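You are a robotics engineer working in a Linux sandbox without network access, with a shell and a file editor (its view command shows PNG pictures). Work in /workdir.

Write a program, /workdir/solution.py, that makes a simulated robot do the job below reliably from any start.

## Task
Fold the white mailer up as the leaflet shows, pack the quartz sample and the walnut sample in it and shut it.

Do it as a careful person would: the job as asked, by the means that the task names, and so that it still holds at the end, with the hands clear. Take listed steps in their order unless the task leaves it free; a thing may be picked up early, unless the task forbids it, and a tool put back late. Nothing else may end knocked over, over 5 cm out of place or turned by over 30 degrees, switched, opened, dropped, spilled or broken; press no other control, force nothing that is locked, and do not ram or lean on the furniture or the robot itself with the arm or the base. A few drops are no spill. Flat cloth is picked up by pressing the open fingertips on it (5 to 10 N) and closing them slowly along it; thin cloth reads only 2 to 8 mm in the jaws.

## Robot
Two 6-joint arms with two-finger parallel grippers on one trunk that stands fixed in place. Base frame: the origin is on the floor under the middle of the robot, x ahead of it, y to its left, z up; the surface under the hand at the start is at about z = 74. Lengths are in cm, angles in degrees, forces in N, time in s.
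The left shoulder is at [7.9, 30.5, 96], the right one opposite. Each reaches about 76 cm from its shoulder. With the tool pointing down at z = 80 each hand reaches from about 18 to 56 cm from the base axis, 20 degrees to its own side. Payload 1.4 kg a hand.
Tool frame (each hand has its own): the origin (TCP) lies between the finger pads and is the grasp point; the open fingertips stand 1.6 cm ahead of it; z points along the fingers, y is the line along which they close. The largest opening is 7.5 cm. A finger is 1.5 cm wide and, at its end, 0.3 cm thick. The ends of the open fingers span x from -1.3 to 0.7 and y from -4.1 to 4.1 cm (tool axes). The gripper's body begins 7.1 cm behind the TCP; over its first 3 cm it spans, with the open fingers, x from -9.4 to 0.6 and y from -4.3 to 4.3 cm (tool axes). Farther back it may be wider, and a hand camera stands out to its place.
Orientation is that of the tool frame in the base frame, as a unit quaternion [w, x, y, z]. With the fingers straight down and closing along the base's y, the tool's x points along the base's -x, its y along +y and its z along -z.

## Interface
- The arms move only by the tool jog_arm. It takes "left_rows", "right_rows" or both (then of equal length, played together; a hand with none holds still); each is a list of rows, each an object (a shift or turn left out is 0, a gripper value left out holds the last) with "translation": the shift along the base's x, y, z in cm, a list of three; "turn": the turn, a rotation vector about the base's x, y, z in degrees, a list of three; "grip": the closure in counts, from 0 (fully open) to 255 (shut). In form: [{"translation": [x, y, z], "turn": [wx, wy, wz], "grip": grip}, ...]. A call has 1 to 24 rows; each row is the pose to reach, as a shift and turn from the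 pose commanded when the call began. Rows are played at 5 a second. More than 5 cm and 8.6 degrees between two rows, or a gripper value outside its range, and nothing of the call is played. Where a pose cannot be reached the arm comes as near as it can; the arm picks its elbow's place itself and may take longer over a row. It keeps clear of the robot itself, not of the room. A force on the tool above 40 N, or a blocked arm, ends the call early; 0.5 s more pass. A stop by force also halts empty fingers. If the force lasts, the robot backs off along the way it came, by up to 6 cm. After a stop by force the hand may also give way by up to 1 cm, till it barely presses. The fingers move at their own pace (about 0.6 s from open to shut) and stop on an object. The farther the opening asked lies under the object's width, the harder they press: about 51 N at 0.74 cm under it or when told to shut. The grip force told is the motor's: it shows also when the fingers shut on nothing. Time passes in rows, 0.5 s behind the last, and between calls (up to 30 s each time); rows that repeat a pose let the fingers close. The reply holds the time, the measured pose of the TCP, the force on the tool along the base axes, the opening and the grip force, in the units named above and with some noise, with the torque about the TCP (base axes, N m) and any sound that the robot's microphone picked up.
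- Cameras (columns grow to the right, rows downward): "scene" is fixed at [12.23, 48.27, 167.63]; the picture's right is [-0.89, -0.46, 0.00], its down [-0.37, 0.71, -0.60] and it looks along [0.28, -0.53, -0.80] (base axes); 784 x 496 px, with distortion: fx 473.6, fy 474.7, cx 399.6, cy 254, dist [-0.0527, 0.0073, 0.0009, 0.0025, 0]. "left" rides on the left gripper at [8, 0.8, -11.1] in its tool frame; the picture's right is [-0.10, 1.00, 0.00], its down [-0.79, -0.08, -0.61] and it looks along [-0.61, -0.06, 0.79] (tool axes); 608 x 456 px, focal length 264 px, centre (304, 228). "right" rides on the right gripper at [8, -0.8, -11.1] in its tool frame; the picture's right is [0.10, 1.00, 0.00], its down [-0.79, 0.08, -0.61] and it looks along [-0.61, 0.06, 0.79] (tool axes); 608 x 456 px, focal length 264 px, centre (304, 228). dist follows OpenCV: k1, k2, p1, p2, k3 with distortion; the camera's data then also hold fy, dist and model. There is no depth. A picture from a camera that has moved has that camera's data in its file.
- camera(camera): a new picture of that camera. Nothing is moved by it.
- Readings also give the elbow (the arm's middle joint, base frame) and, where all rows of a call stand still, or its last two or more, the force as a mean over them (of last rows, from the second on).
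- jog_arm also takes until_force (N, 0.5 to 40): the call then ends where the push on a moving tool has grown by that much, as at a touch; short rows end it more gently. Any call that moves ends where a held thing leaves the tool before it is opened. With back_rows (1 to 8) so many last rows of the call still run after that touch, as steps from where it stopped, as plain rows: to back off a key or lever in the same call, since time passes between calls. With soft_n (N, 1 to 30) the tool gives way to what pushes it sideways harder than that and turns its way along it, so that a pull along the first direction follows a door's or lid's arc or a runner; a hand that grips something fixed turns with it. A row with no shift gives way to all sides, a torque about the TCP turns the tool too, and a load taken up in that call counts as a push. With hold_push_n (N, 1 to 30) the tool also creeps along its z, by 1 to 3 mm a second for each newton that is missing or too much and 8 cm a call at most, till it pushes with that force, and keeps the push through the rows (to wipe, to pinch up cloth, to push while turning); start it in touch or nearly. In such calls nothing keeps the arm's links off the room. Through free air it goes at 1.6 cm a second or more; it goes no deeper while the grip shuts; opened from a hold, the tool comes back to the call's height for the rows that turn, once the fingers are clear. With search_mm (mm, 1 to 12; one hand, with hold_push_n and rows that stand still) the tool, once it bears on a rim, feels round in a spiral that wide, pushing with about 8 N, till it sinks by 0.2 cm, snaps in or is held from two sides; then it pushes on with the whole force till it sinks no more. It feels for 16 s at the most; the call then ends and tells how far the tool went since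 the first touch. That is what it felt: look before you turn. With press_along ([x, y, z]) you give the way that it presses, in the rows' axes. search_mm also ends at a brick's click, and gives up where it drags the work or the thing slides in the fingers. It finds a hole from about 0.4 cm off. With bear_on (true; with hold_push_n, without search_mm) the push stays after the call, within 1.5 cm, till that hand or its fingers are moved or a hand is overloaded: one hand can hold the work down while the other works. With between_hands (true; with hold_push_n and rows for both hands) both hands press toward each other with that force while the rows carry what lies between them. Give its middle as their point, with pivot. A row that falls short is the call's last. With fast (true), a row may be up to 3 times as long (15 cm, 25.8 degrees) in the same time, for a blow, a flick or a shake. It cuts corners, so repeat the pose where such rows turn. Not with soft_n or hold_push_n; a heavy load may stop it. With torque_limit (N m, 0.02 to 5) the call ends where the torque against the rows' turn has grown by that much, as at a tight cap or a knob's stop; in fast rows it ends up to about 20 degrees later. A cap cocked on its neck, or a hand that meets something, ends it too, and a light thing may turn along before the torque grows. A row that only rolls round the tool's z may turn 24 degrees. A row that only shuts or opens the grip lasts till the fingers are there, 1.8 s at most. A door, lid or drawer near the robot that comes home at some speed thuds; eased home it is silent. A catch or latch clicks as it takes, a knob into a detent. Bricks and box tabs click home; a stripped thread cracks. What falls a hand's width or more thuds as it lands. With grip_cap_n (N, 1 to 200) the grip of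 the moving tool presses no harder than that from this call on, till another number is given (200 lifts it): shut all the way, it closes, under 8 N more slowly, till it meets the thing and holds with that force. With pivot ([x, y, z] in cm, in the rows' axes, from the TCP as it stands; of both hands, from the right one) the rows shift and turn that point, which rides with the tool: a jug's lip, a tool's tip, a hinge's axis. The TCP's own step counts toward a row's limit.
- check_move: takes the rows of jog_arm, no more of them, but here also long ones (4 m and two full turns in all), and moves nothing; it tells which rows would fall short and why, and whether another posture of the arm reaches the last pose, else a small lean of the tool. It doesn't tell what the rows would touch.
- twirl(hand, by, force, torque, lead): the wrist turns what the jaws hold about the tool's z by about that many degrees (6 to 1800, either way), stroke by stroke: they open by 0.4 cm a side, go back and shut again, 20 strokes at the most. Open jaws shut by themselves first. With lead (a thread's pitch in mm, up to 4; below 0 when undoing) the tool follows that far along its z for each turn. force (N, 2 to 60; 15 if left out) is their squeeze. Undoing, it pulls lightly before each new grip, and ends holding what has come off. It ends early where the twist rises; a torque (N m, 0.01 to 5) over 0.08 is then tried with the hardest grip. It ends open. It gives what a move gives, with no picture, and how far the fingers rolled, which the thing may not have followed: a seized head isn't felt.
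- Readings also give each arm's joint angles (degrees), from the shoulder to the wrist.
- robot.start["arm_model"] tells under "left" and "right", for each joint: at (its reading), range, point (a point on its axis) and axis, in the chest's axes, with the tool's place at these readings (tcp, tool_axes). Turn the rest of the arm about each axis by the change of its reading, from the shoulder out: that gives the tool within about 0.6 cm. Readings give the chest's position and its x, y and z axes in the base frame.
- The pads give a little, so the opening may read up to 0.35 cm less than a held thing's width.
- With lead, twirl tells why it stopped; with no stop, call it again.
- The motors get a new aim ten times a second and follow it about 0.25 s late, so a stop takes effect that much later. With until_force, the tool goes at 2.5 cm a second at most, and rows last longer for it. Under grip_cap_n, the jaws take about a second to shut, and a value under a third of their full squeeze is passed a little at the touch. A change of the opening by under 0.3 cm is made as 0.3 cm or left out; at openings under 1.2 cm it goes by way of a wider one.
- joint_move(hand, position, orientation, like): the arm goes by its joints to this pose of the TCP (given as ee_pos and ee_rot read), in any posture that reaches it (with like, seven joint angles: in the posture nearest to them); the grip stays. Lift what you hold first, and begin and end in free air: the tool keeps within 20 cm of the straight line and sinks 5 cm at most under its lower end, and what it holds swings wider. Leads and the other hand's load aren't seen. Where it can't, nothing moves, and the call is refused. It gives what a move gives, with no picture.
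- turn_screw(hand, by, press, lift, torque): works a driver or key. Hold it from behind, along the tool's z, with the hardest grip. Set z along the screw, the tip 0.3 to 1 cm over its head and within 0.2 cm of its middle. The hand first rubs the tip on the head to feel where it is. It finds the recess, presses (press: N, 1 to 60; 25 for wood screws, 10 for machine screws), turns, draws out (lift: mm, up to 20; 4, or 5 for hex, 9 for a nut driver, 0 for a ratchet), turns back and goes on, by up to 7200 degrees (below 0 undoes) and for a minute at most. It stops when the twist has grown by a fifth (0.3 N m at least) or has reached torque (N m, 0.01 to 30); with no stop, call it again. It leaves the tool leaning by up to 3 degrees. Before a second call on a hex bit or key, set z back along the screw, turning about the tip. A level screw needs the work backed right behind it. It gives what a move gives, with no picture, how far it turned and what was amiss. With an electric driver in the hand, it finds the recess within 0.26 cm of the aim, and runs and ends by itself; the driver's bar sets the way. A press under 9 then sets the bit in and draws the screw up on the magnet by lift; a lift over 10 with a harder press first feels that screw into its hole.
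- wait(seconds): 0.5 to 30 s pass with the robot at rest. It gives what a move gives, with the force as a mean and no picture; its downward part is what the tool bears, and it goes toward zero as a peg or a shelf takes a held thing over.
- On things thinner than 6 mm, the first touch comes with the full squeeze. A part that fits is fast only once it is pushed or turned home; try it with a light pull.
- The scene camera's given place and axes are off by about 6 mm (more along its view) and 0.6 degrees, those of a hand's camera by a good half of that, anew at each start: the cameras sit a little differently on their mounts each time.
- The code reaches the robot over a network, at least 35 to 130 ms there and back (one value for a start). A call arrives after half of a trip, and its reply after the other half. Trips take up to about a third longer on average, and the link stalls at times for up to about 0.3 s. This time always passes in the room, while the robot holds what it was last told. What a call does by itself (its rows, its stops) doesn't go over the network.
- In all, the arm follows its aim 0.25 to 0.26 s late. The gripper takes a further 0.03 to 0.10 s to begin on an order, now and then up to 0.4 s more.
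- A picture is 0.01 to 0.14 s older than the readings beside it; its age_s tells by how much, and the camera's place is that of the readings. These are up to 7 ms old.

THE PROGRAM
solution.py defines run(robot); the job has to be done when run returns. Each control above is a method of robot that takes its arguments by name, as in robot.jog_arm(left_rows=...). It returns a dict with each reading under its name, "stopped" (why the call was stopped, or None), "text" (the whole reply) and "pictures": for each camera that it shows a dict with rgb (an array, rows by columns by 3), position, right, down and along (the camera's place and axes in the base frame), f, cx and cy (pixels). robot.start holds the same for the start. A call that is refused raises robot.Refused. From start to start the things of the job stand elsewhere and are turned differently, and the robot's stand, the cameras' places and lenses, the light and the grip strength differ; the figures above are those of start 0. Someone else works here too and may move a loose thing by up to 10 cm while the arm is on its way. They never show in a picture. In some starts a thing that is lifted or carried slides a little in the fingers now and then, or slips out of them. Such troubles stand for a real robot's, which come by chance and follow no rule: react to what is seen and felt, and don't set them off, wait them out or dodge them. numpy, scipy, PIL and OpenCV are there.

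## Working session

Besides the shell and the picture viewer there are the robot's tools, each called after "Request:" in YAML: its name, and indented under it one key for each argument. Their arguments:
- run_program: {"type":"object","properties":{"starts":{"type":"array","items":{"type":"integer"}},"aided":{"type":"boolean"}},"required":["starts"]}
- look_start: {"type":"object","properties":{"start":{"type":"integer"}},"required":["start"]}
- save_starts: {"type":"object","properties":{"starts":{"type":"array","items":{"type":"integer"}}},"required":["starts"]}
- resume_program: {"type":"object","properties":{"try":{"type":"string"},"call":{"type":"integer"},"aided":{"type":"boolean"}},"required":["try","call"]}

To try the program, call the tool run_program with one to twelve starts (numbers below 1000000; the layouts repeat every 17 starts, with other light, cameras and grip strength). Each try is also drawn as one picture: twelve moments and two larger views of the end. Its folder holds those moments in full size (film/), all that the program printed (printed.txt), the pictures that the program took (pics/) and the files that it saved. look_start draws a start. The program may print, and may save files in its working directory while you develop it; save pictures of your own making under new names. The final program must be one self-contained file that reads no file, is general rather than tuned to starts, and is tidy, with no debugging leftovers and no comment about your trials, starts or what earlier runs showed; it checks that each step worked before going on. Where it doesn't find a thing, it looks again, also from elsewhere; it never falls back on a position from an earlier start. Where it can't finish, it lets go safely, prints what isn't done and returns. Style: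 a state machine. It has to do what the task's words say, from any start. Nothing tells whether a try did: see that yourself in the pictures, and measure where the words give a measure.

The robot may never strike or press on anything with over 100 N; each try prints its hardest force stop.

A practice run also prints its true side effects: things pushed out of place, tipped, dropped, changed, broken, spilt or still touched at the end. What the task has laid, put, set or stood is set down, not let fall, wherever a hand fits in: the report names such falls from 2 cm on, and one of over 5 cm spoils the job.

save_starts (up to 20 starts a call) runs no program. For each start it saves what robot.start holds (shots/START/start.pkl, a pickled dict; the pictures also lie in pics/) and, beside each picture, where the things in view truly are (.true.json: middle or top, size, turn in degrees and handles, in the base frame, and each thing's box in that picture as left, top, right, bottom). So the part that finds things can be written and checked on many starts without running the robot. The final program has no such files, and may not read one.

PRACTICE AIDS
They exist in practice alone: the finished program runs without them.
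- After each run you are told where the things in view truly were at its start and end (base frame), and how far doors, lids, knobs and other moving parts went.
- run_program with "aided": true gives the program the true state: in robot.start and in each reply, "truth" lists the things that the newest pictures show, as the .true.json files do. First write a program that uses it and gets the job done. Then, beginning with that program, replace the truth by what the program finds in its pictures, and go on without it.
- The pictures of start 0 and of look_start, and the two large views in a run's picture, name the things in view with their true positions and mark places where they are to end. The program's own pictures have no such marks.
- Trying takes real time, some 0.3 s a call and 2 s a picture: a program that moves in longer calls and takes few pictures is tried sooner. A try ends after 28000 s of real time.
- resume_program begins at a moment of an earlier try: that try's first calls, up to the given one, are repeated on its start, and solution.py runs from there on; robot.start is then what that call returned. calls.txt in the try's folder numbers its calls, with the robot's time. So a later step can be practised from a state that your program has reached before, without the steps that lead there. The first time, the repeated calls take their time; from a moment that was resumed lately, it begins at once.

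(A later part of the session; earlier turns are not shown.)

```bash
cd /workdir; cat src/50_rig.py src/60_job.py src/62_samples.py src/65_drag.py
```

```text
# ------------------------------------------------------------------ moving

SHUT, OPEN = 0.0, 7.5


class Setback(Exception):
    """A step did not go as it should."""


def quaternion_axes(quaternion):
    w, *vector = unit(quaternion)
    size = np.linalg.norm(vector)
    return rotation(np.array(vector) / (size + 1e-12) * math.degrees(2 * math.atan2(size, w)))


class Rig:
    """Moves the hands to true poses, whatever their readings' errors, and takes pictures."""

    def __init__(self, robot):
        self.robot = robot
        self.reply = robot.start
        self.calibration = Calibration()
        self.command = {hand: self.reading(hand) for hand in HANDS}
        self.lag = {hand: np.zeros(6) for hand in HANDS}
        self.target = {hand: self.tool(hand) for hand in HANDS}
        self.jaws = {hand: OPEN for hand in HANDS}
        self.holding = set()

    def recalibrate(self, calibration):
        self.calibration = calibration
        self.target = {hand: self.tool(hand) for hand in HANDS}

    def reading(self, hand):
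        return pose(self.reply[hand + '_ee_pos'], quaternion_axes(self.reply[hand + '_ee_rot']))

    def joints(self, hand):
        return self.calibration.true_joints(hand, solve_joints(hand, self.reading(hand)))

    def tool(self, hand):
        return link_frames(hand, self.joints(hand))[6]

    def strain(self, hand):
        """How far the fingertips are told to go beyond where they are."""
        return carry(self.target[hand], TIP) - carry(self.tool(hand), TIP)

    def opening(self, hand):
        return self.reply[hand + '_opening']

    def force(self, hand):
        return np.array(self.reply[hand + '_contact_force'], float)

    def as_command(self, hand, tool):
        return link_frames(hand, self.calibration.read_joints(hand, solve_joints(hand, tool)) + self.lag[hand])[6]

    def move(self, paths, jaws=None, step=3.0, turn=7.5, rest=0, **options):
        """Take the hands through their lists of poses together; False if that was cut short.

        jaws gives for a hand its opening, or one for each pose."""
        jaws = jaws or {}
        paths = {hand: [self.target[hand]] for hand in jaws if hand not in paths} | paths
        count = max(map(len, paths.values()))
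        paths = {hand: [self.target[hand], *path] + path[-1:] * (count - len(path)) for hand, path in paths.items()}
        widths = {hand: np.broadcast_to(jaws.get(hand, self.jaws[hand]), count) for hand in paths}
        rows = {hand: [] for hand in paths}
        for k in range(count):
            gaps = np.array([apart(path[k], path[k + 1]) for path in paths.values()])
            parts = max(1, math.ceil((gaps / (step, turn)).max() - 1e-3))
            for hand, path in paths.items():
                before = widths[hand][max(k - 1, 0)]
                rows[hand] += [(between(path[k], path[k + 1], share), before + share * (widths[hand][k] - before))
                               for share in np.arange(1, parts + 1) / parts]
        rows = {hand: row + row[-1:] * rest for hand, row in rows.items()}
        total = len(next(iter(rows.values())))
        return all(self.jog({hand: row[k:k + 22] for hand, row in rows.items()}, options) for k in range(0, total, 22))

    def jog(self, rows, options):
        commands = {hand: [self.as_command(hand, tool) for tool, _ in row] for hand, row in rows.items()}
        lead = max((np.array(apart(self.command[h], commands[h][0])) / (4.9, 8.4)).max() for h in rows)
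        arguments = {}
        for hand, row in rows.items():
            start = self.command[hand]
            extra = [between(start, commands[hand][0], k / math.ceil(lead)) for k in range(1, math.ceil(lead))]
            widths = [row[0][1]] * len(extra) + [width for _, width in row]
            arguments[hand + '_rows'] = [
                {'translation': (aim[:3, 3] - start[:3, 3]).tolist(),
                 'turn': rotation_vector(aim[:3, :3] @ start[:3, :3].T).tolist(),
                 'grip': int(round(255 * (1 - width / OPEN)))} for aim, width in zip(extra + commands[hand], widths)]
        self.reply = self.robot.jog_arm(**arguments, **options)
        cut_short = bool(self.reply['stopped']) or any('reach' in key for key in self.reply)
        brushed = re.search(r'row (\d+) \((\w+) hand\): the held thing left', self.reply['stopped'] or '')
        for hand, row in rows.items():
            self.command[hand], (self.target[hand], self.jaws[hand]) = commands[hand][-1], row[-1]
            if cut_short:
                self.command[hand], self.target[hand] = self.reading(hand), self.tool(hand)
                self.lag[hand] = np.zeros(6)
        if brushed and brushed[2] not in self.holding:
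            done = max(0, int(brushed[1]) - 1 - len(extra))
            return self.jog({hand: row[done:] for hand, row in rows.items()}, options)
        return not cut_short

    def wait(self, seconds):
        self.reply = self.robot.wait(seconds=seconds)

    def look(self, camera):
        picture = self.robot.camera(camera=camera)['pictures'][camera]
        return self.view(camera, picture)

    def view(self, camera, picture):
        view = View(camera, picture, {hand: solve_joints(hand, self.reading(hand)) for hand in HANDS},
                    {hand: self.opening(hand) for hand in HANDS})
        return view.place(self.calibration).mask_arms(self.calibration)


# ------------------------------------------------------------------ the job

SAMPLE = np.array([10.0, 5.0, 1.8])
SAMPLE_OUTLINE = np.array([(5, 2.5, 0), (-5, 2.5, 0), (-5, -2.5, 0), (5, -2.5, 0)], float)
EYE, SIGHT = np.array([8, 0, -11.1]), unit((-0.36, 0, 0.93))
OWN_SIDE = {'left': 1, 'right': -1}
ON_BENCH = np.array([1, 1, 0, 0, 0, 3.0])
HELD = np.array([1, 1, 0.3, 2, 1, 3.0])


def leaning(toward, lean, camera):
    """The tool's axes with its wrist leaning toward one heading and its camera on the side of another."""
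    c, s = cos_sin(lean)
    return axes_from(-c * Z - s * heading(toward), heading(camera))


def moved(tool, shift):
    return pose(tool[:3, 3] + shift, tool[:3, :3])


def raised(tool, height):
    return moved(tool, height * Z)


def withdrawn(tool, distance):
    return tool @ pose(-distance * Z)


class Stance:
    """Poses of a hand, given in the mailer's frame, mirrored in x if asked, with heights above its underside."""

    def __init__(self, mailer, mirror=1):
        self.origin = carry(mailer.frame, -Z * CARD / 2)
        self.axes = mailer.frame[:3, :3] * (mirror, 1, 1)

    def point(self, place):
        return self.origin + self.axes @ place

    def local(self, point):
        return self.axes.T @ (point - self.origin)

    def hand(self, tip, lean=(0, 0), camera=180):
        """The fingertips at tip, the wrist leaning toward +x and +y by lean, the camera on the side of that heading."""
        axes = axes_from(-self.axes @ [*np.tan(np.radians(lean)), 1], self.axes @ heading(camera))
        return pose(self.point(tip) - axes @ TIP, axes)


def by_finger(tool, opening, side):
    """The pose of open jaws whose finger toward side stands where the tool's shut fingers stood."""
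    return tool @ pose(-np.sign(tool[:3, 1] @ side) * opening / 2 * Y)


def behind(angle, radius, gap=0.45):
    """Where, across a crease and above the bench, a fingertip pushes its flap to this angle."""
    c, s = cos_sin(angle)
    return radius * c + gap * s, CARD / 2 + radius * s - gap * c


def other(hand):
    return HANDS[1 - HANDS.index(hand)]


class Worker:
    """What is known of the bench, and the motions and looks that all steps share."""

    def __init__(self, robot):
        self.rig = Rig(robot)
        self.mailer = None
        self.edge = None
        self.samples = {}
        self.fixtures = []
        self.holding = self.rig.holding

    def room(self, hand, mailer=None):
        rig, mate = self.rig, other(hand)
        return Room(hand, rig.opening(hand), arm_balls(mate, rig.joints(mate), rig.opening(mate)),
                    mailer or self.mailer, self.fixtures + [(f, SAMPLE_OUTLINE, SAMPLE[2]) for f in self.samples.values()])

    def merit(self, hand, path, mailer=None):
        """How roomy a list of poses is, for the joints and for all but the fingers."""
        postures = [solve_joints(hand, tool) for tool in path]
        return min(min(map(joint_margin, postures)) / 4, self.room(hand, mailer).clearance(postures, False).min())

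    def go(self, hand, tool, opening=None):
        """Bring a hand to a pose by a clear way."""
        rig, room = self.rig, self.room(hand)
        opening = rig.jaws[hand] if opening is None else opening
        room.opening = max(room.opening, opening)
        goal = solve_joints(hand, tool)
        way = room.way(rig.joints(hand), goal) if joint_margin(goal) > 0 else None
        if way is None:
            raise Setback(f'the {hand} hand finds no clear way')
        path = [link_frames(hand, joints)[6] for a, b in zip(way, way[1:])
                for joints in np.linspace(a, b, int(joint_span(a, b) / 6) + 2)[1:]]
        self.move({hand: path}, {hand: opening}, step=4, rest=1)

    def move(self, paths, jaws=None, **options):
        if not self.rig.move(paths, jaws, **options):
            raise Setback('a move was cut short')

    def grip_on(self, hand, panel='front'):
        """For a hand that pinches a panel, the function that gives its pose for each state of the mailer."""
        grip = inverse(self.mailer.frames()[panel]) @ self.rig.tool(hand)
        grip = pose(grip[:3, 3] * (1, 1, 0), axes_from(grip[:3, 2] * (1, 1, 0), grip[:3, 0] * (1, 1, 0)))
        return lambda mailer, angle: mailer.folded({panel: angle}).frames()[panel] @ grip

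    def bear_down(self, hand, tool, newtons):
        """Aim a hand deeper and deeper below a pose till it presses that hard; the depth that this took."""
        self.move({hand: [tool]}, rest=2)
        free = self.rig.force(hand)[2]
        for depth in np.arange(0.4, 1.5, 0.2):
            self.move({hand: [raised(tool, -depth)]}, rest=2)
            if self.rig.force(hand)[2] - free > newtons - 2:
                break
        return depth

    def let_go(self, hand, opening=3.0, distance=5.0):
        self.holding.discard(hand)
        self.move({}, {hand: opening}, rest=2)
        self.move({hand: [withdrawn(self.rig.target[hand], distance)]}, step=1.5)

    def park(self, hand):
        side = OWN_SIDE[hand]
        self.go(hand, pose((26, side * 44, 94), leaning(0, 0, 180 + side * 35)))

    def overlook(self, hand, point):
        """Hold a hand above its side of the bench, its camera toward a point."""
        side = OWN_SIDE[hand]
        tools = []
        for bearing, lean, far in itertools.product((90, 110, 70, 130), (15, 25, 5), (34, 30)):
            axes = leaning(side * bearing, lean, side * bearing)
            tools.append(pose(point - far * axes @ SIGHT - axes @ EYE, axes))
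        self.go(hand, max(tools, key=lambda tool: min(3.0, self.merit(hand, [tool]))))

    def viewpoints(self, hand, target, count=150):
        """Roomy poses from which a hand's camera sees a point past its fingers."""
        random, room, found = np.random.default_rng(1), self.room(hand), []
        for _ in range(count * 6):
            axes = leaning(random.uniform(0, 360), random.uniform(0, 60), random.uniform(0, 360))
            sight = axes @ SIGHT
            tool = pose(target - sight * random.uniform(23, 30) - axes @ EYE, axes)
            if sight[2] < -0.55 and joint_margin(solve_joints(hand, tool)) > 8:
                found.append(tool)
        gaps = room.clearance([solve_joints(hand, tool) for tool in found[:count]]) if found else []
        return [tool for tool, gap in zip(found, gaps) if gap > 3]

    def calibrate(self):
        """Learn the errors of joints and cameras from pictures of the flat blank."""
        rig, views, errors = self.rig, [], np.zeros((3, 12))
        for hand in HANDS:
            tools = self.viewpoints(hand, carry(self.mailer.frame, (0, 2, 0)))
            postures = np.array([solve_joints(hand, tool) for tool in tools]) * (2, 1, 1, 1, 2, 0.5)
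            chosen = [0]
            while len(chosen) < 7:
                chosen.append(int(np.linalg.norm(postures[:, None] - postures[chosen], axis=2).min(1).argmax()))
            for index in sorted(chosen[1:], key=lambda k: postures[k, 5]):
                self.go(hand, tools[index], OPEN)
                views.append(rig.look(hand))
            errors[CAMERAS.index(hand), 6:9] = mount_shift(views[-6:])
            self.park(hand)
        views.append(rig.look('scene'))
        for view in views:
            view.place(Calibration(errors)).mask_arms(Calibration(errors))
        mailer, calibration = fit(views, self.mailer, Calibration(errors), ON_BENCH, None, (30, 20, 12, 8, 5, 3, 2), True)
        found, expected = agreement(views, mailer)
        if found < 0.8 * expected:
            raise Setback('the pictures of the blank do not agree')
        self.mailer = mailer
        rig.recalibrate(calibration)

    def survey(self, guesses, spread=(), box=ON_BENCH):
        """Observe the mailer with the empty hands held above it."""
        self.mailer = guesses[len(guesses) // 2]
        for hand in HANDS:
            if hand not in self.holding:
                self.overlook(hand, self.mailer.centre + 3 * Z)
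        self.observe(guesses, spread, box)

    def observe(self, guesses, spread=(), box=ON_BENCH, cameras=CAMERAS):
        """Fit each guess to new pictures, with the creases named in spread free, and keep the best."""
        views = [self.rig.look(camera) for camera in cameras]
        spread = {**{name: 1.0 for name in HINGES if abs(guesses[0].angles[name]) > 5}, **dict.fromkeys(spread, 8.0)}
        fits = []
        for guess in guesses:
            mailer, _ = fit(views, guess, self.rig.calibration, box, spread, (16, 10, 6, 4, 3, 2))
            found, expected = agreement(views, mailer)
            fits.append((found - 0.3 * expected, found / (expected + 1), mailer, [view.slack for view in views]))
        _, share, self.mailer, slacks = max(fits, key=lambda f: f[0])
        for view, view.slack in zip(views, slacks):
            view.place(self.rig.calibration)
        self.views = views
        self.trace('seen')
        if share < 0.45:
            raise Setback('the mailer does not look as it should')


class Packer(Worker):
    """Moves the samples: first out of the way, later into the box."""

    def sample_grasps(self, frame):
        """Poses of jaws round a sample, the upright ones first."""
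        grasps = []
        for lean, way, flip in itertools.product((0, 15, -15, 30, -30, 45, -45), (0,), (1, -1)):
            c, s = cos_sin(lean)
            axes = axes_from(frame[:3, :3] @ (s, 0, -c), flip * frame[:3, 0])
            grasps.append(pose(carry(frame, (0, 0, -0.5)) - axes @ TIP, axes))
        return grasps

    def move_aside(self, name, hand):
        frame = self.samples.pop(name)
        spots = [pose((max(self.edge + 9, 30), OWN_SIDE[hand] * 50, frame[2, 3]), rotation(Z * yaw))
                 for yaw in range(-180, 180, 30)]
        plans = [(grasp, spot @ inverse(frame) @ grasp, spot) for grasp in self.sample_grasps(frame) for spot in spots
                 if abs(wrap(yaw_of(spot) - yaw_of(frame))) < 100]
        take, leave, spot = max(plans, key=lambda p: min(3, self.merit(hand, [raised(p[0], 4), p[0], p[1]]))
                                - apart(p[0], p[1])[1] / 100 - abs(p[2][1, 0]))
        self.go(hand, raised(take, 4), OPEN)
        self.move({hand: [take]}, step=1.5)
        self.move({}, {hand: SHUT}, rest=3)
        self.trace('taken', [hand])
        self.move({hand: [raised(take, 1), raised(leave, 1), raised(leave, 0.3), leave]}, step=2, rest=1)
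        self.trace('left', [hand])
        self.move({}, {hand: OPEN}, rest=2)
        self.move({hand: [raised(leave, 6)]})
        self.samples[name] = spot
BLANK_MIDDLE = np.array([0, 5.0, 0])
PRESS_SPOTS = np.array([(x, y, 0.0) for x, y in both_halves(
    [(4, -9.3), (12, -8.6), (13.2, -3), (13.2, 3), (19.5, -2), (19.5, 2), (12, 8.6), (11.2, 17.8), (4, 19), (3.5, 25.5)])])
CREEP = 1.15


class Dragger(Worker):
    """Slides the flat blank about under two fingertips."""

    def see_blank(self):
        views = [self.rig.look(camera) for camera in CAMERAS]
        self.mailer, _ = fit(views, find_blank(views), self.rig.calibration, ON_BENCH, None, (16, 10, 6, 4, 3, 2))
        self.views = views
        self.trace('seen')

    def drag(self, goal):
        """Slide the blank to the open middle of the bench, turn it there, and slide it on to the goal."""
        clearing = np.array([max(38, self.edge + 13), 7, goal.centre[2]])
        for _ in range(10):
            middle, turn = carry(self.mailer.frame, BLANK_MIDDLE), wrap(goal.yaw - self.mailer.yaw)
            shift = carry(goal.frame, BLANK_MIDDLE) - middle
            if abs(goal.centre[0] - self.mailer.centre[0]) < 1 and abs(shift[1]) < 2 and abs(turn) < 5:
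                return
            if abs(turn) > 25:
                shift = clearing - middle
                turn = turn if np.linalg.norm(shift) < 8 else 0
            self.stroke(middle, CREEP * shift * min(1.0, 16 / np.linalg.norm(shift)), np.clip(CREEP * turn, -60, 60))
            self.see_blank()
        raise Setback('the blank will not slide into place')

    def stroke_paths(self, hand, middle, shift, turn):
        """The way of one hand's fingertips, on a flap well out to its side."""
        ideal = middle + 16 * OWN_SIDE[hand] * heading(90 - turn / 2)
        plans = []
        for spot in sorted(carry(self.mailer.frame, PRESS_SPOTS), key=lambda p: np.linalg.norm(p - ideal))[:5]:
            tips = [carry(turned(Z, middle, share * turn), spot) + share * shift for share in np.linspace(0, 1, 6)]
            for lean in (12, 25, 40):
                path = []
                for tip in tips:
                    toward = math.degrees(math.atan2(*(SHOULDER[hand] - tip)[1::-1]))
                    axes = leaning(toward - 25 * OWN_SIDE[hand], lean, toward)
                    path.append(pose((*tip[:2], BENCH - 0.2) - axes @ TIP, axes))
                inside = min(tip[0] for tip in tips) - self.edge - 1
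                plans.append((min(2.0, inside, self.merit(hand, path)), path))
        return max(plans, key=lambda plan: plan[0])[1]

    def stroke(self, middle, shift, turn):
        rig, paths = self.rig, {}
        for hand in HANDS:
            paths[hand] = self.stroke_paths(hand, middle, shift, turn)
            self.go(hand, raised(paths[hand][0], 3), SHUT)
        self.move({hand: [raised(path[0], 1.2), path[0], path[0]] for hand, path in paths.items()}, step=1)
        self.move({hand: path[1:] for hand, path in paths.items()}, step=1.5)
        self.move({hand: [moved(path[-1], rig.strain(hand) * (1, 1, 0))] for hand, path in paths.items()}, step=0.6)
        ends = {hand: moved(rig.target[hand], -rig.strain(hand) * (1, 1, 0)) for hand in HANDS}
        self.move({hand: [raised(end, 0.3), raised(end, 1), raised(end, 3)] for hand, end in ends.items()}, step=1.2)
        for hand in HANDS:
            self.overlook(hand, middle + shift)
```

```bash
cd /workdir; cat src/70_walls.py src/75_sides.py
```

```text
PINCH_X, PINCH_R = 1.5, 3.0
PUSH_X, PUSH_R, FORK = 2.2, 4.8, 5.0
TILT = 16
LOW = 26


class WallFolder(Worker):
    """Raises the back and front walls while a side flap points at the robot."""

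    def crosswise(self):
        """The stance with x away from the robot, the hand on the lid's side and the one on the front's."""
        return Stance(self.mailer.level(), -1), 'right', 'left'

    def pinch_front(self):
        """Tip the blank over the bench's edge and take the front wall by its faces."""
        at, presser, pincher = self.crosswise()
        flat = self.mailer
        pivot = at.local((self.edge, flat.centre[1], BENCH))[0]
        spot = max(pivot - 3.5, -15.5)

        def tipped(tilt):
            return Mailer(turned(-Y, np.array([self.edge, 0, BENCH]), tilt) @ flat.frame, {'outer+': -7})

        def jaws(mailer, radius):
            return Stance(mailer, -1).hand((PINCH_X, -FLOOR_Y - radius, -0.6 + (radius - PINCH_R) * 0.15), (0, -72))
        self.go(pincher, jaws(tipped(TILT), 10), 4.0)
        depth = (pivot - spot) * math.tan(math.radians(TILT))
        presses = [[at.hand((spot, y, z), (lean, tilt), camera) for z in (1.8, -depth)]
                   for lean in (15, 25, 35, 45) for y in (0, 3) for tilt in (0, 12) for camera in (90, -90)]
        above, down = max(presses, key=lambda path: min(2.5, self.merit(presser, path)))
        self.go(presser, above, SHUT)
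        for _ in range(4):
            self.move({presser: [down]}, step=0.7, rest=2)
            self.observe([tipped(tilt) for tilt in range(4, 31, 4)], box=HELD)
            tilt = math.degrees(math.acos(self.mailer.frame[2, 2]))
            if 12 < tilt < 25:
                break
            down = raised(down, (tilt - TILT) * 0.05)
        else:
            raise Setback('the blank does not tip')
        self.move({pincher: [jaws(self.mailer, 9), jaws(self.mailer, PINCH_R)]}, step=1)
        self.move({}, {pincher: SHUT}, rest=3)
        self.trace('pinched')
        self.move({presser: [above, withdrawn(above, 6)]}, step=1.5)
        c, s = cos_sin(LOW)
        self.move({pincher: [at.hand((PINCH_X, -FLOOR_Y - PINCH_R * c, 0.4 + PINCH_R * s), (0, LOW - 90))]}, step=1, turn=4)
        self.mailer = flat.folded({'front': LOW})
        if self.rig.opening(pincher) < 0.1:
            raise Setback('the jaws have missed the front wall')
        self.overlook(presser, flat.centre)
        self.observe([self.mailer], ['front'], HELD)

    def swing_floor(self):
        """Start the back wall's crease: pin that wall to the bench and swing the floor up."""
        _, pinner, pincher = self.crosswise()
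        place = Mailer.lying(max(41.5, self.edge + 11), 11 * OWN_SIDE[pincher], 90 + 90 * OWN_SIDE[pincher])
        self.move({pincher: [self.grip_on(pincher)(place, LOW)]}, step=1.5, turn=4, rest=1)
        self.observe([place.folded({'front': LOW})], ['front'], HELD)
        grip, place, at = self.grip_on(pincher), self.mailer.level(), self.crosswise()[0]

        def swung(angle):
            return grip(place.moved(turned(X, PANELS['back'].crease, -angle)), max(3, LOW - angle))

        def pin(height):
            return at.hand((PINCH_X, FLOOR_Y + 1.8, height), (0, 45))
        top = next((a for a in (92, 88, 84) if joint_margin(solve_joints(pincher, swung(a))) > 6), 80)
        self.go(pinner, pin(2.5), SHUT)
        self.move({pinner: [pin(-1.0)]}, step=0.8, rest=1)
        self.trace('pinned')
        self.move({pincher: [swung(angle) for angle in np.linspace(0, top, 22)]})
        self.rig.wait(5)
        self.trace(f'swung {top}')
        self.move({pincher: [swung(angle) for angle in np.linspace(top, 50, 8)]})
        self.move({pinner: [pin(0.5), pin(1.5), withdrawn(pin(2), 22)]})
        self.move({pincher: [swung(angle) for angle in np.linspace(50, 0, 10)]})
        self.observe([place.folded({'back': a}) for a in (40, 48, 56)], ['front', 'back'], HELD)

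    def push_pose(self, wall, angle, depth, opening=SHUT):
        """A fingertip behind a wall that stands at this angle; toward the end it bears down by depth."""
        way = PANELS[wall].outward[1]
        y, z = behind(angle, PUSH_R, np.interp(angle, (50, 145), (0.2 if opening else 0.35, -0.35)))
        tip = (PUSH_X, way * (FLOOR_Y + y), z - depth * np.interp(angle, (130, 145), (0, 1)))
        lean = np.interp(angle, (45, 100, 120, 145), (40, 40, 50, 35) if opening else (76, 70, 58, 38))
        at = self.crosswise()[0]
        return by_finger(at.hand(tip, (0, way * lean)), opening, at.axes[:, 1] * way)

    def crease_wall(self, wall, push):
        """Push a wall over, a little farther each time, till it springs back to just short of upright."""
        depth = 0.8
        for _ in range(5):
            push(depth)
            self.survey([self.mailer.folded({wall: angle}) for angle in (72, 80, 88)], ['front', 'back'])
            if self.mailer.angles[wall] > 85:
                return
            depth += (87.5 - self.mailer.angles[wall]) * 0.15
        raise Setback(f'the {wall} wall will not stay up')

    def push_back(self, depth):
        _, pusher, pincher = self.crosswise()
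        grip, place = self.grip_on(pincher), self.mailer.level().moved(pose(-0.3 * Z))
        angles = np.linspace(self.mailer.angles['back'] - 4, 145, 20)
        self.go(pusher, withdrawn(self.push_pose('back', angles[0], 0), 2), SHUT)
        self.move({pusher: [self.push_pose('back', angle, depth) for angle in angles],
                   pincher: [grip(place, np.interp(angle, (45, 60, 90, 125), (30, 60, 60, LOW))) for angle in angles]})
        self.rig.wait(7)
        self.trace('held')
        self.move({pusher: [self.push_pose('back', angle, depth) for angle in np.linspace(145, 70, 12)]})

    def start_front(self):
        """Turn the front wall up in the jaws, and let go of it."""
        _, _, pincher = self.crosswise()
        grip, place = self.grip_on(pincher), self.mailer.moved(pose(-0.2 * Z))
        self.move({pincher: [grip(place, angle) for angle in np.linspace(LOW, 107, 18)]})
        self.rig.wait(6)
        self.move({pincher: [grip(place, angle) for angle in np.linspace(107, 62, 8)]})
        self.let_go(pincher)
        self.survey([self.mailer.folded({'front': angle}) for angle in (54, 62)], ['front', 'back'])

    def push_front(self, depth):
        """Bring the front wall upright in the jaws, open them and push on, against a finger behind the box."""
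        at, backer, pusher = self.crosswise()

        def pinch(angle):
            y, z = behind(angle, PUSH_R, 0)
            return at.hand((PUSH_X, -FLOOR_Y - y, z), (0, angle - 90))

        def foot(angle):
            return at.hand((PUSH_X, FLOOR_Y + np.interp(angle, (100, 135), (0.1, -0.5)), 1.0), (0, 58))

        def sweep(angles):
            self.move({pusher: [self.push_pose('front', angle, depth, FORK) for angle in angles],
                       backer: [foot(angle) for angle in angles]})
        rest = self.mailer.angles['front']
        self.go(backer, withdrawn(foot(0), 2), SHUT)
        self.go(pusher, withdrawn(pinch(rest), 4), 3.0)
        self.move({pusher: [pinch(rest)], backer: [withdrawn(foot(0), 0.4)]}, step=1)
        self.move({}, {pusher: SHUT}, rest=3)
        self.move({pusher: [raised(pinch(angle), -0.2) for angle in np.linspace(rest, 100, 8)], backer: [foot(0)]})
        self.trace('upright')
        fork = self.push_pose('front', 100, 0, FORK)
        self.move({pusher: [by_finger(pinch(100), width, -at.axes[:, 1]) for width in np.linspace(0.5, FORK, 6)]},
                  {pusher: np.linspace(0.5, FORK, 6)})
        self.move({pusher: [fork]}, turn=4)
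        self.trace('forked')
        sweep(np.linspace(100, 145, 12))
        self.rig.wait(7)
        self.trace('held')
        sweep(np.linspace(145, 70, 12))
        self.move({hand: [withdrawn(self.rig.target[hand], 5)] for hand in HANDS})
WORKER = {1: 'right', -1: 'left'}
HOLD_X, HOLD_R, EAR_R = -2.8, 3.4, 4.3
ROLL_X, ROLL_LEAN = 20.5, 28


class SideFolder(Worker):
    """Makes the side walls while the front wall faces the robot: one hand holds that wall, the other folds."""

    def wall_grasp(self, side, x, lean, camera):
        """A pose of jaws round the front wall, from above."""
        angle = self.mailer.angles['front']
        y, z = behind(angle, HOLD_R, 0)
        return Stance(self.mailer, side).hand((x, -FLOOR_Y - y, z), (lean, angle - 90), camera)

    def pinch_wall(self, hand, tool):
        self.go(hand, raised(tool, 4.5), 3.5)
        self.move({hand: [tool]}, step=1.2)
        self.move({}, {hand: SHUT}, rest=3)
        if self.rig.opening(hand) < 0.1:
            raise Setback('the jaws have missed the front wall')
        self.holding.add(hand)
        return self.grip_on(hand)

    def slide_box(self, goal):
        """Slide the box by its front wall to the goal, with a new hold where the wrist runs out of play."""
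        for _ in range(4):
            start = self.mailer
            distance, angle = apart(start.frame, goal.frame)
            if distance < 2 and angle < 6:
                return
            boxes = [Mailer(between(start.frame, goal.frame, share), start.angles) for share in np.linspace(0, 1, 19)]
            plans = []
            for hand, x, lean, camera in itertools.product(HANDS, (-2.8, 2.8), (0, -20, 20), (0, 180)):
                tools = [box.frame @ inverse(start.frame) @ self.wall_grasp(1, x, lean, camera) for box in boxes]
                merits = [self.merit(hand, [tool], box) for tool, box in zip(tools, boxes)]
                count = next((k for k, merit in enumerate(merits) if merit < 1), len(merits))
                plans.append((count + min(merits[:count] + [3]) / 4, count, hand, tools[0]))
            _, count, hand, tool = max(plans, key=lambda plan: plan[0])
            if count < 3:
                break
            grip = self.pinch_wall(hand, tool)
            self.move({hand: [grip(box, start.angles['front']) for box in boxes[:count]]}, rest=2)
            self.mailer = boxes[count - 1]
            self.let_go(hand)
            self.survey([self.mailer], ['front', 'back'])
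        raise Setback('the box will not slide into place')

    def turn_box(self):
        for hand in HANDS:
            self.park(hand)
        self.slide_box(Mailer.lying(max(37.0, self.edge + 7.5), 4, -90))

    def hold(self, side):
        """Hold the box down by its front wall, leaning away from one side; the hand's pose for a lift of that side."""
        hand, place = WORKER[-side], self.mailer
        grip = self.pinch_wall(hand, self.wall_grasp(side, HOLD_X, -35, 180))

        def holder(tilt):
            tilted = place.moved(turned(-side * Y, -side * FLOOR_X * X, tilt))
            return raised(grip(tilted, 88), -depth * max(0.0, 1 - tilt / 3))
        depth = self.bear_down(hand, grip(place, 88), 15)
        self.holder = holder

    def unhold(self, side):
        hand = WORKER[-side]
        self.move({hand: [moved(self.rig.target[hand], -self.rig.strain(hand))]}, step=0.5)
        self.let_go(hand)

    def fold_ear(self, side, wall):
        """Push an ear round from the side, the back one from under the lid's wing."""
        at, hand, way = Stance(self.mailer, side), WORKER[side], PANELS[wall].outward[1]
        lean, height, swing, end = {'back': (58, 2.6, (-8, -42), 146), 'front': (45, 3.3, (-10, 8), 138)}[wall]
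        crease_y = FLOOR_Y + behind(self.mailer.angles[wall], height, 0)[0]

        def push(angle):
            (c, s), gap = cos_sin(angle), np.interp(angle, (0, 150), (0.7, -0.3))
            back = at.axes @ heading(np.interp(angle, (20, 150), swing))
            back = back * cos_sin(lean)[1] + Z * cos_sin(lean)[0]
            axes = axes_from(-back, -Z if wall == 'front' else np.cross(back, Z) * side)
            tip = (EAR_X + EAR_R * c + gap * s, way * (crease_y - EAR_R * s + gap * c), height)
            return pose(at.point(tip) - axes @ TIP, axes)
        name = f'{wall} ear{SIDES[side]}'
        start = self.mailer.angles[name] - 30
        self.go(hand, push(start), SHUT)
        self.move({hand: [push(angle) for angle in np.linspace(start, end, 34)]})
        self.rig.wait(6)
        self.trace('held')
        self.move({hand: [push(angle) for angle in np.linspace(end, 70, 10)] + [withdrawn(push(70), 3)]})
        self.mailer = self.mailer.folded({name: 85})

    def stand_back_wall(self, side):
        """Nudge the back wall upright from behind, so that its ears lie low enough for the rims."""
        at, hand = Stance(self.mailer, side), WORKER[side]

        def push(angle):
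            y, z = behind(angle, 5.0, 0.15)
            return at.hand((8.0, FLOOR_Y + y, z), (45, 12), -90) @ pose(-0.6 * X)
        self.go(hand, push(60), SHUT)
        self.move({hand: [push(angle) for angle in np.linspace(60, 91, 10)]}, rest=3)
        self.trace('nudged')
        self.move({hand: [push(angle) for angle in np.linspace(91, 65, 8)]})
        self.mailer = self.mailer.folded({'back': 87})

    def roll_side(self, side):
        """Get under the side flap, raise it, roll its inner wall over the ears and pinch the tabs home."""
        at, hand, mate = Stance(self.mailer, side), WORKER[side], WORKER[-side]

        def contact(outer, bend, gap=0.2):
            frames = Mailer(pose(Z * CARD / 2), {'outer+': outer, 'rim+': bend / 2, 'inner+': bend / 2}).frames()
            return carry(frames['inner+'], (ROLL_X, 0, -gap))

        def jaws(upper, lean, opening):
            """The pose with the upper fingertip at a point."""
            (c, s), (forward, back) = cos_sin(lean), cos_sin(ROLL_LEAN)
            axes = axes_from(at.axes @ (-s * forward, back, -c * forward), at.axes @ (-s * back, -forward, -c * back))
            return pose(at.point(upper + opening / 2 * np.array([c, 0, -s])) - axes @ TIP, axes)

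        def straddle(bend, height, push):
            """Jaws with one fingertip on the inner wall and one on the outer."""
            upper = contact(90, bend, 0.4)
            x, _, z = np.array([FLOOR_X + CARD / 2, 0, height]) - upper
            lean = max(0.0, math.degrees(math.atan2(-z, x)))
            return moved(jaws(upper, lean, math.hypot(x, z)), -push * at.axes[:, 0]), math.hypot(x, z)

        def play(steps, **options):
            self.move({hand: [tool for tool, _ in steps]}, {hand: [width for _, width in steps]}, **options)
        under = np.array([ROLL_X + 0.3, 0, 1.3])
        self.go(hand, jaws(under + 5 * X, 60, 0), SHUT)
        self.move({mate: [self.holder(tilt) for tilt in range(0, 12)]}, rest=1)
        self.trace('tilted')
        self.move({hand: [jaws(under, 60, 0)]}, step=1)
        self.trace('under')
        self.move({mate: [self.holder(tilt) for tilt in range(11, -1, -1)],
                   hand: [jaws(under + (contact(20, 12) - under) * share, 60, 0) for share in np.linspace(0, 1, 12)]})
        self.trace('lowered')
        widths = lambda outer: np.interp(outer, (35, 55), (0, 5.6))
        play([(jaws(contact(outer, outer * 0.62), np.interp(outer, (60, 84), (60, 48)), widths(outer)), widths(outer))
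              for outer in np.linspace(20, 84, 22)])
        self.trace('raised')
        play([straddle(56, 4.9, push) for push in np.linspace(0, 0.3, 3)])
        self.rig.wait(5)
        self.trace('upright')
        for a, b in ((56, 90), (90, 120), (120, 150), (150, 180)):
            play([straddle(bend, np.interp(bend, (56, 90, 150), (4.9, 4.4, 2.8)), np.interp(bend, (56, 120), (0.3, 0.7)))
                  for bend in np.linspace(a, b, 10)])
            self.trace(f'bend {b}')
        self.move({}, {hand: SHUT}, rest=4)
        self.trace('pinched')
```

```bash
cd /workdir; cat b.sh o.sh dev/dbg2.py dev/aid2.py dev/c4.py dev/c6.py dev/c7.py dev/o2.py dev/lab2.py /tmp/last.py /tmp/t5.py
```

```text
#!/bin/bash
# b.sh experiment [statefile]
cd /workdir; cat src/[1-8]*.py dev/dbg2.py dev/aid2.py $2 dev/$1.py > solution.py; python -c "exec(open('solution.py').read())"
#!/bin/bash
cd /workdir; n=$(ls -d runs/* | tail -1 | cut -c6-8); for d in runs/${n}_*; do echo "== $d"; cat $d/out.txt; done; date
# ---- dev only
import pickle
LOG = []; OUT = []
KNOWN = ('stopped','text','time_s','pictures','truth','chest position','chest axes','taken')
def out(*a):
    OUT.append(' '.join(str(x) for x in a)); open('out.txt', 'w').write('\n'.join(OUT) + '\n')
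np.set_printoptions(suppress=True, precision=2, linewidth=220, formatter={'float_kind': lambda v: f'{v:.3g}'})
class Spy:
    def __init__(s, robot): s.r = robot; s.start = robot.start; s.Refused = robot.Refused; s.n = 0; s.truth = {t['name']: t for t in robot.start.get('truth') or []}; s.fresh = set(s.truth); s.t = 0; s.rig = None
    def __getattr__(s, name):
        def f(**k):
            r = getattr(s.r, name)(**k); s.n += 1; s.t = r.get('time_s', s.t)
            if r.get('truth') is not None: s.fresh = {t['name'] for t in r['truth']}; s.truth.update({t['name']: t for t in r['truth']})
            LOG.append(dict(kind=name, n=s.n, args={a: b for a, b in k.items() if not a.endswith('rows')}, reply=dict(r), rows={a: b[-1] for a, b in k.items() if a.endswith('rows')}, command=dict(s.rig.command) if s.rig else None))
            if name != 'camera':
                extra = {a: b for a, b in r.items() if a not in KNOWN and not any(a.endswith(e) for e in ('ee_pos','ee_rot','contact_force','moment','opening','grasp_force','joint angles','elbow','mean force',"tool's z of"))}
                if extra or r.get('stopped'): out('   !', s.n, r.get('stopped'), str(extra)[:300])
            return r
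        return f
TN = {'front wall':'front','back wall':'back','lid':'lid','tuck flap':'tuck'}
for _w, _t in (('right','+'),('left','-')):
    TN.update({f'{_w} front ear':'front ear'+_t, f'{_w} back ear':'back ear'+_t, f'{_w} outer wall':'outer'+_t, f'{_w} wall top':'rim'+_t, f'{_w} inner wall':'inner'+_t, f'{_w} lid wing':'wing'+_t})
def short(n): return ''.join(w[0] for w in n[:-1].split()) + n[-1] if n[-1] in '+-' else n
def true_angles(T): return {TN[n[13:]]: t['now'] for n, t in T.items() if 'now' in t and n[13:] in TN}
def true_mailer(T):
    m = T['white mailer']; return Mailer.lying(*m['centre'][:2], m['yaw'], true_angles(T))
def show(g, tag='', hands=()):
    s = g.robot; m = s.truth.get('white mailer'); txt = ''
    if m: txt = f"{m['centre']} y{m['yaw']} t{m['tilt']}{'' if 'white mailer' in s.fresh else '?'} " + ' '.join(f"{short(TN[n[13:]])}={t['now']:.0f}{'' if n in s.fresh else '?'}" for n, t in s.truth.items() if 'now' in t and abs(t['now']) > 1.5)
    for h in hands: txt += f" | {h[0]} s{g.strain(h).round(1)} F{g.force(h).round()} o{g.opening(h)}"
    out(f'[{s.n} t={s.t:.0f}] {tag}: {txt}')
def dev_run(robot, main):
    spy = Spy(robot); LOG.append(dict(kind='start', n=0, reply=dict(robot.start)))
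    try: main(spy)
    finally: pickle.dump(LOG, open('log.pkl', 'wb'))
EDGES={48.6:22.7,41.5:18.2,53.5:18,43.6:23.5,48.4:32,39.0:23,40.3:23.5,42.5:23,45.5:28,46.0:27,31.3:18.3,38.2:19,38.3:25,44.4:27.5,39.6:18.5,44.5:21.3,49.9:23.5}
class Aid:
    def trace(s, tag, hands=HANDS):
        if tag == 'seen':
            m = s.mailer; out(f"      seen {m.centre.round(1)} y{m.yaw:.1f} " + ' '.join(f'{short(n)}={a:.0f}' for n, a in m.angles.items() if abs(a) > 1.5), ['%d/%d' % agreement([v], m) for v in s.views]); hands = ()
        show(s.rig, tag, hands)
    def begin(s):
        robot = s.rig.robot; robot.rig = s.rig
        for h in HANDS: s.park(h)
        s.rig.look('scene'); T = robot.truth; s.mailer = true_mailer(T)
        s.edge = EDGES[min(EDGES, key=lambda k: abs(k - s.mailer.centre[0]))]
        s.fixtures = [(pose((78, -45, 89)), np.array([(21,30,0),(-21,30,0),(-21,-30,0),(21,-30,0)], float), 30)]
        s.see_samples(); s.calibrate(); out(s.rig.calibration.errors[:2].round(1))
    def see_samples(s):
        T = s.rig.robot.truth
        for n in ('quartz', 'walnut'): t = T[n + ' sample']; s.samples[n] = pose(t['centre'], rotation(Z * t['yaw']))
    def save(s):
        LOG.append(dict(kind='state', n=s.rig.robot.n, reply={})); out('SAVE', s.rig.robot.n)
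        state = dict(errors=s.rig.calibration.errors.round(3).tolist(), frame=s.mailer.frame.round(5).tolist(), angles={k: round(float(a), 1) for k, a in s.mailer.angles.items()}, edge=s.edge, command={h: c.round(5).tolist() for h, c in s.rig.command.items()}, target={h: c.round(5).tolist() for h, c in s.rig.target.items()}, holding=list(s.holding), jaws={h: float(j) for h, j in s.rig.jaws.items()}, samples={k: f.round(4).tolist() for k, f in s.samples.items()})
        open(f'state{s.rig.robot.n}.txt', 'w').write('STATE=' + repr(state) + '\n')
    def restore(s):
        s.rig.robot.rig = s.rig; s.rig.calibration = Calibration(np.array(STATE['errors'])); s.mailer = Mailer(np.array(STATE['frame']), STATE['angles']); s.edge = STATE['edge']; s.holding.update(STATE.get('holding', ()))
        s.rig.command = {h: np.array(c) for h, c in STATE['command'].items()}; s.rig.target = {h: np.array(c) for h, c in STATE['target'].items()}; s.rig.jaws = STATE['jaws']; s.samples = {k: np.array(f) for k, f in STATE['samples'].items()}
        s.fixtures = [(pose((78, -45, 89)), np.array([(21,30,0),(-21,30,0),(-21,-30,0),(21,-30,0)], float), 30)]
def run(robot):
    def guarded(spy):
        try: main(spy)
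        except Exception as e:
            import traceback; out('FAIL', repr(e), [f'{t.name}:{t.lineno}' for t in traceback.extract_tb(e.__traceback__)][2:])
            for c in CAMERAS: spy.camera(camera=c)
    dev_run(robot, guarded)
class Exp(WallFolder, Dragger, Packer): pass
def main(robot):
    J = type('J', (Aid, Exp), {})(robot); J.begin(); J.see_samples()
    for n, h in (('quartz', 'left'), ('walnut', 'right')):
        if abs(J.samples[n][1, 3]) < 44: J.move_aside(n, h)
    J.drag(Mailer.lying(J.edge + 11.7, np.interp(J.edge, (21, 22, 32), (18, 14, 11)), 185)); J.save()
    J.pinch_front(); J.swing_floor(); J.save(); J.fold_back(); J.save()
class Exp(WallFolder, Dragger, Packer): pass
def main(robot):
    J = type('J', (Aid, Exp), {})(robot); J.restore()
    J.holding = {'left'}; J.survey([J.mailer.level()], ['front', 'back']); J.holding = set()
    J.start_front(); J.crease_wall('front', J.push_front); J.save()
class Exp(SideFolder, WallFolder, Dragger, Packer): pass
def main(robot):
    J = type('J', (Aid, Exp), {})(robot); J.restore()
    J.turn_box(); J.save(); J.hold(1); J.trace('holding')
    J.fold_ear(1, 'back'); J.fold_ear(1, 'front'); J.survey([J.mailer], ['front ear+', 'back ear+']); J.save()
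    J.roll_side(1); J.let_go('right', 3.0, 7); J.trace('let go')
    J.survey([J.mailer.folded({'outer+': 90, 'rim+': 90, 'inner+': 90})]); J.save()
import sys,glob,pickle,time
for _f in sorted(glob.glob('/workdir/src/[1-5]*.py')): exec(compile(open(_f).read(),_f,'exec'))
exec(open('/workdir/dev/dbg2.py').read())
def load(pat):
    return pickle.load(open(sorted(glob.glob(f'/workdir/runs/{pat}*'))[-1]+'/log.pkl','rb'))
class Fake:
    def __init__(s,start): s.start=start
def views_of(L,cal=None):
    g=Rig(Fake(L[0]['reply'])); V=[]; T={t['name']:t for t in L[0]['reply'].get('truth') or []}
    if cal: g.calibration=cal
    for e in L[1:]:
        r=e['reply']; T.update({t['name']:t for t in r.get('truth') or []})
        if e['kind']=='camera':
            c=e['args']['camera']; v=g.view(c,r['pictures'][c]); v.n=e['n']; v.truth=dict(T); v.reply=g.reply; V.append(v)
        elif 'left_ee_pos' in r: g.reply=r
    return V
def overlay(v,m,scale=1,reach=3):
    im=cv2.resize(v.rgb,None,fx=scale,fy=scale,interpolation=cv2.INTER_CUBIC); c=cv2.resize(v.clear,None,fx=scale,fy=scale)
    im[cv2.morphologyEx((c>.5).astype('u1'),cv2.MORPH_GRADIENT,np.ones((2,2)))>0]=(0,120,255)
    e=Edges(v,m); o,s=e.search(reach)
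    for p,a,b in zip(e.pixels,o,s): cv2.circle(im,tuple((((p+.5)*scale-.5)*16).astype(int)),24,(0,200,0) if b>.5 and abs(a)<1.5 else (255,200,0) if b>.5 else (255,0,0),-1,cv2.LINE_AA,4)
    cv2.putText(im,f'{getattr(v,"n","")} {v.camera}',(4,14),0,.5,(255,0,255),1)
    return im
def sheet(ims,cols=2,name='a.png',scale=1):
    h=max(i.shape[0] for i in ims); w=max(i.shape[1] for i in ims); M=np.zeros((h*-(-len(ims)//cols),w*cols,3),'u1')
    for k,i in enumerate(ims): M[k//cols*h:k//cols*h+i.shape[0],k%cols*w:k%cols*w+i.shape[1]]=i
    cv2.imwrite('/workdir/pics/'+name,cv2.resize(M,None,fx=scale,fy=scale,interpolation=cv2.INTER_AREA)[...,::-1])
def state_of(pat,n=None):
    d=sorted(glob.glob(f'/workdir/runs/{pat}*'))[-1]; f=f'{d}/state{n}.txt' if n else sorted(glob.glob(d+'/state*.txt'))[0]
    return eval(open(f).read()[6:])
def cal_of(pat): return Calibration(np.array(state_of(pat)['errors']))
def brief(m): return f"{m.centre.round(1)} y{m.yaw:.1f} t{math.degrees(math.acos(min(1,m.frame[2,2]))):.1f} "+' '.join(f'{short(n)}={a:.0f}' for n,a in m.angles.items() if abs(a)>1.2)
import sys,glob; sys.path.insert(0,'/workdir/dev')
import sim
for _f in sorted(glob.glob('/workdir/src/[1-8]*.py')): exec(compile(open(_f).read(),_f,'exec'))
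np.set_printoptions(suppress=True,precision=1,linewidth=200)
def short(n): return ''.join(w[0] for w in n[:-1].split()) + n[-1] if n[-1] in '+-' else n
class Lab:
    views=(); tags=None; quiet=False
    def setup(s,S,edge):
        s.S=S; s.edge=edge; s.sync()
    def sync(s):
        c,R,q=s.S.state(); s.mailer=Mailer(pose(c,R),q)
    def observe(s,*a,**k): s.sync(); s.trace('seen')
    def survey(s,*a,**k):
        s.sync()
        for h in HANDS:
            if h not in s.holding: s.overlook(h,s.mailer.centre+3*Z)
        s.observe()
    def trace(s,tag):
        S=s.S; c,R,q=S.state(); yaw=math.degrees(math.atan2(R[1,0],R[0,0]))
        if not s.quiet: print(f'{tag}: c{c} y{yaw:.0f} t{math.degrees(math.acos(min(1,R[2,2]))):.0f} '+' '.join(f'{short(n)}={a:.0f}' for n,a in q.items() if abs(a)>2.5),
          '|',' '.join(f'{a[0]+a[a.index("."):] if "." in a else short(a)}/{short(b) if "." not in b else b}={v:.0f}' for (a,b),v in S.touch.items() if v>0.5))
        S.touch={}
        if s.views and (s.tags is None or tag in s.tags): S.snap(tag,s.views)
def lab(cls,edge,c,yaw,angles={},views=(),tags=None,**k):
    S=sim.Sim(edge=edge,c=c,yaw=yaw,angles=angles,**k); J=type('J',(Lab,cls),{})(S); J.setup(S,edge); J.views=views; J.tags=tags; return J
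def attempt(J,*steps):
    try:
        for f in steps: f()
    except Setback as e:
        import traceback; print('SETBACK',e,J.rig.reply['stopped'],[(k,v) for k,v in J.rig.reply.items() if 'reach' in k],[f'{t.name}:{t.lineno}' for t in traceback.extract_tb(e.__traceback__)][1:]); J.tags=None; J.trace('failed')
    if J.S.frames: J.S.sheet()
exec(open('/workdir/dev/o2.py').read())
L=load(sys.argv[1]); P=[e['reply']['pictures'][e['args']['camera']]['rgb'] for e in L if e['kind']=='camera']
idx=[int(a) for a in sys.argv[2:]] or [-3,-2,-1]
sheet([P[i] if P[i].shape[1]<700 else P[i][20:476,100:708] for i in idx],min(3,len(idx)) if len(idx)!=4 else 2,scale=0.8 if len(idx) in(3,5,6) else 1)
exec(open('/workdir/dev/o2.py').read())
for r in sys.argv[1:]:
  L=load(r)
  for e in L:
    T={t['name']:t for t in e['reply'].get('truth') or []}; a=true_angles(T)
    if e['kind'] not in('camera','state'): print(r,e['n'],e['kind'],e['reply'].get('time_s'),{k:a.get(k) for k in('back','front','lid')},T.get('white mailer',{}).get('yaw'),e['reply'].get('left_ee_pos'),e['reply'].get('right_ee_pos'))
```

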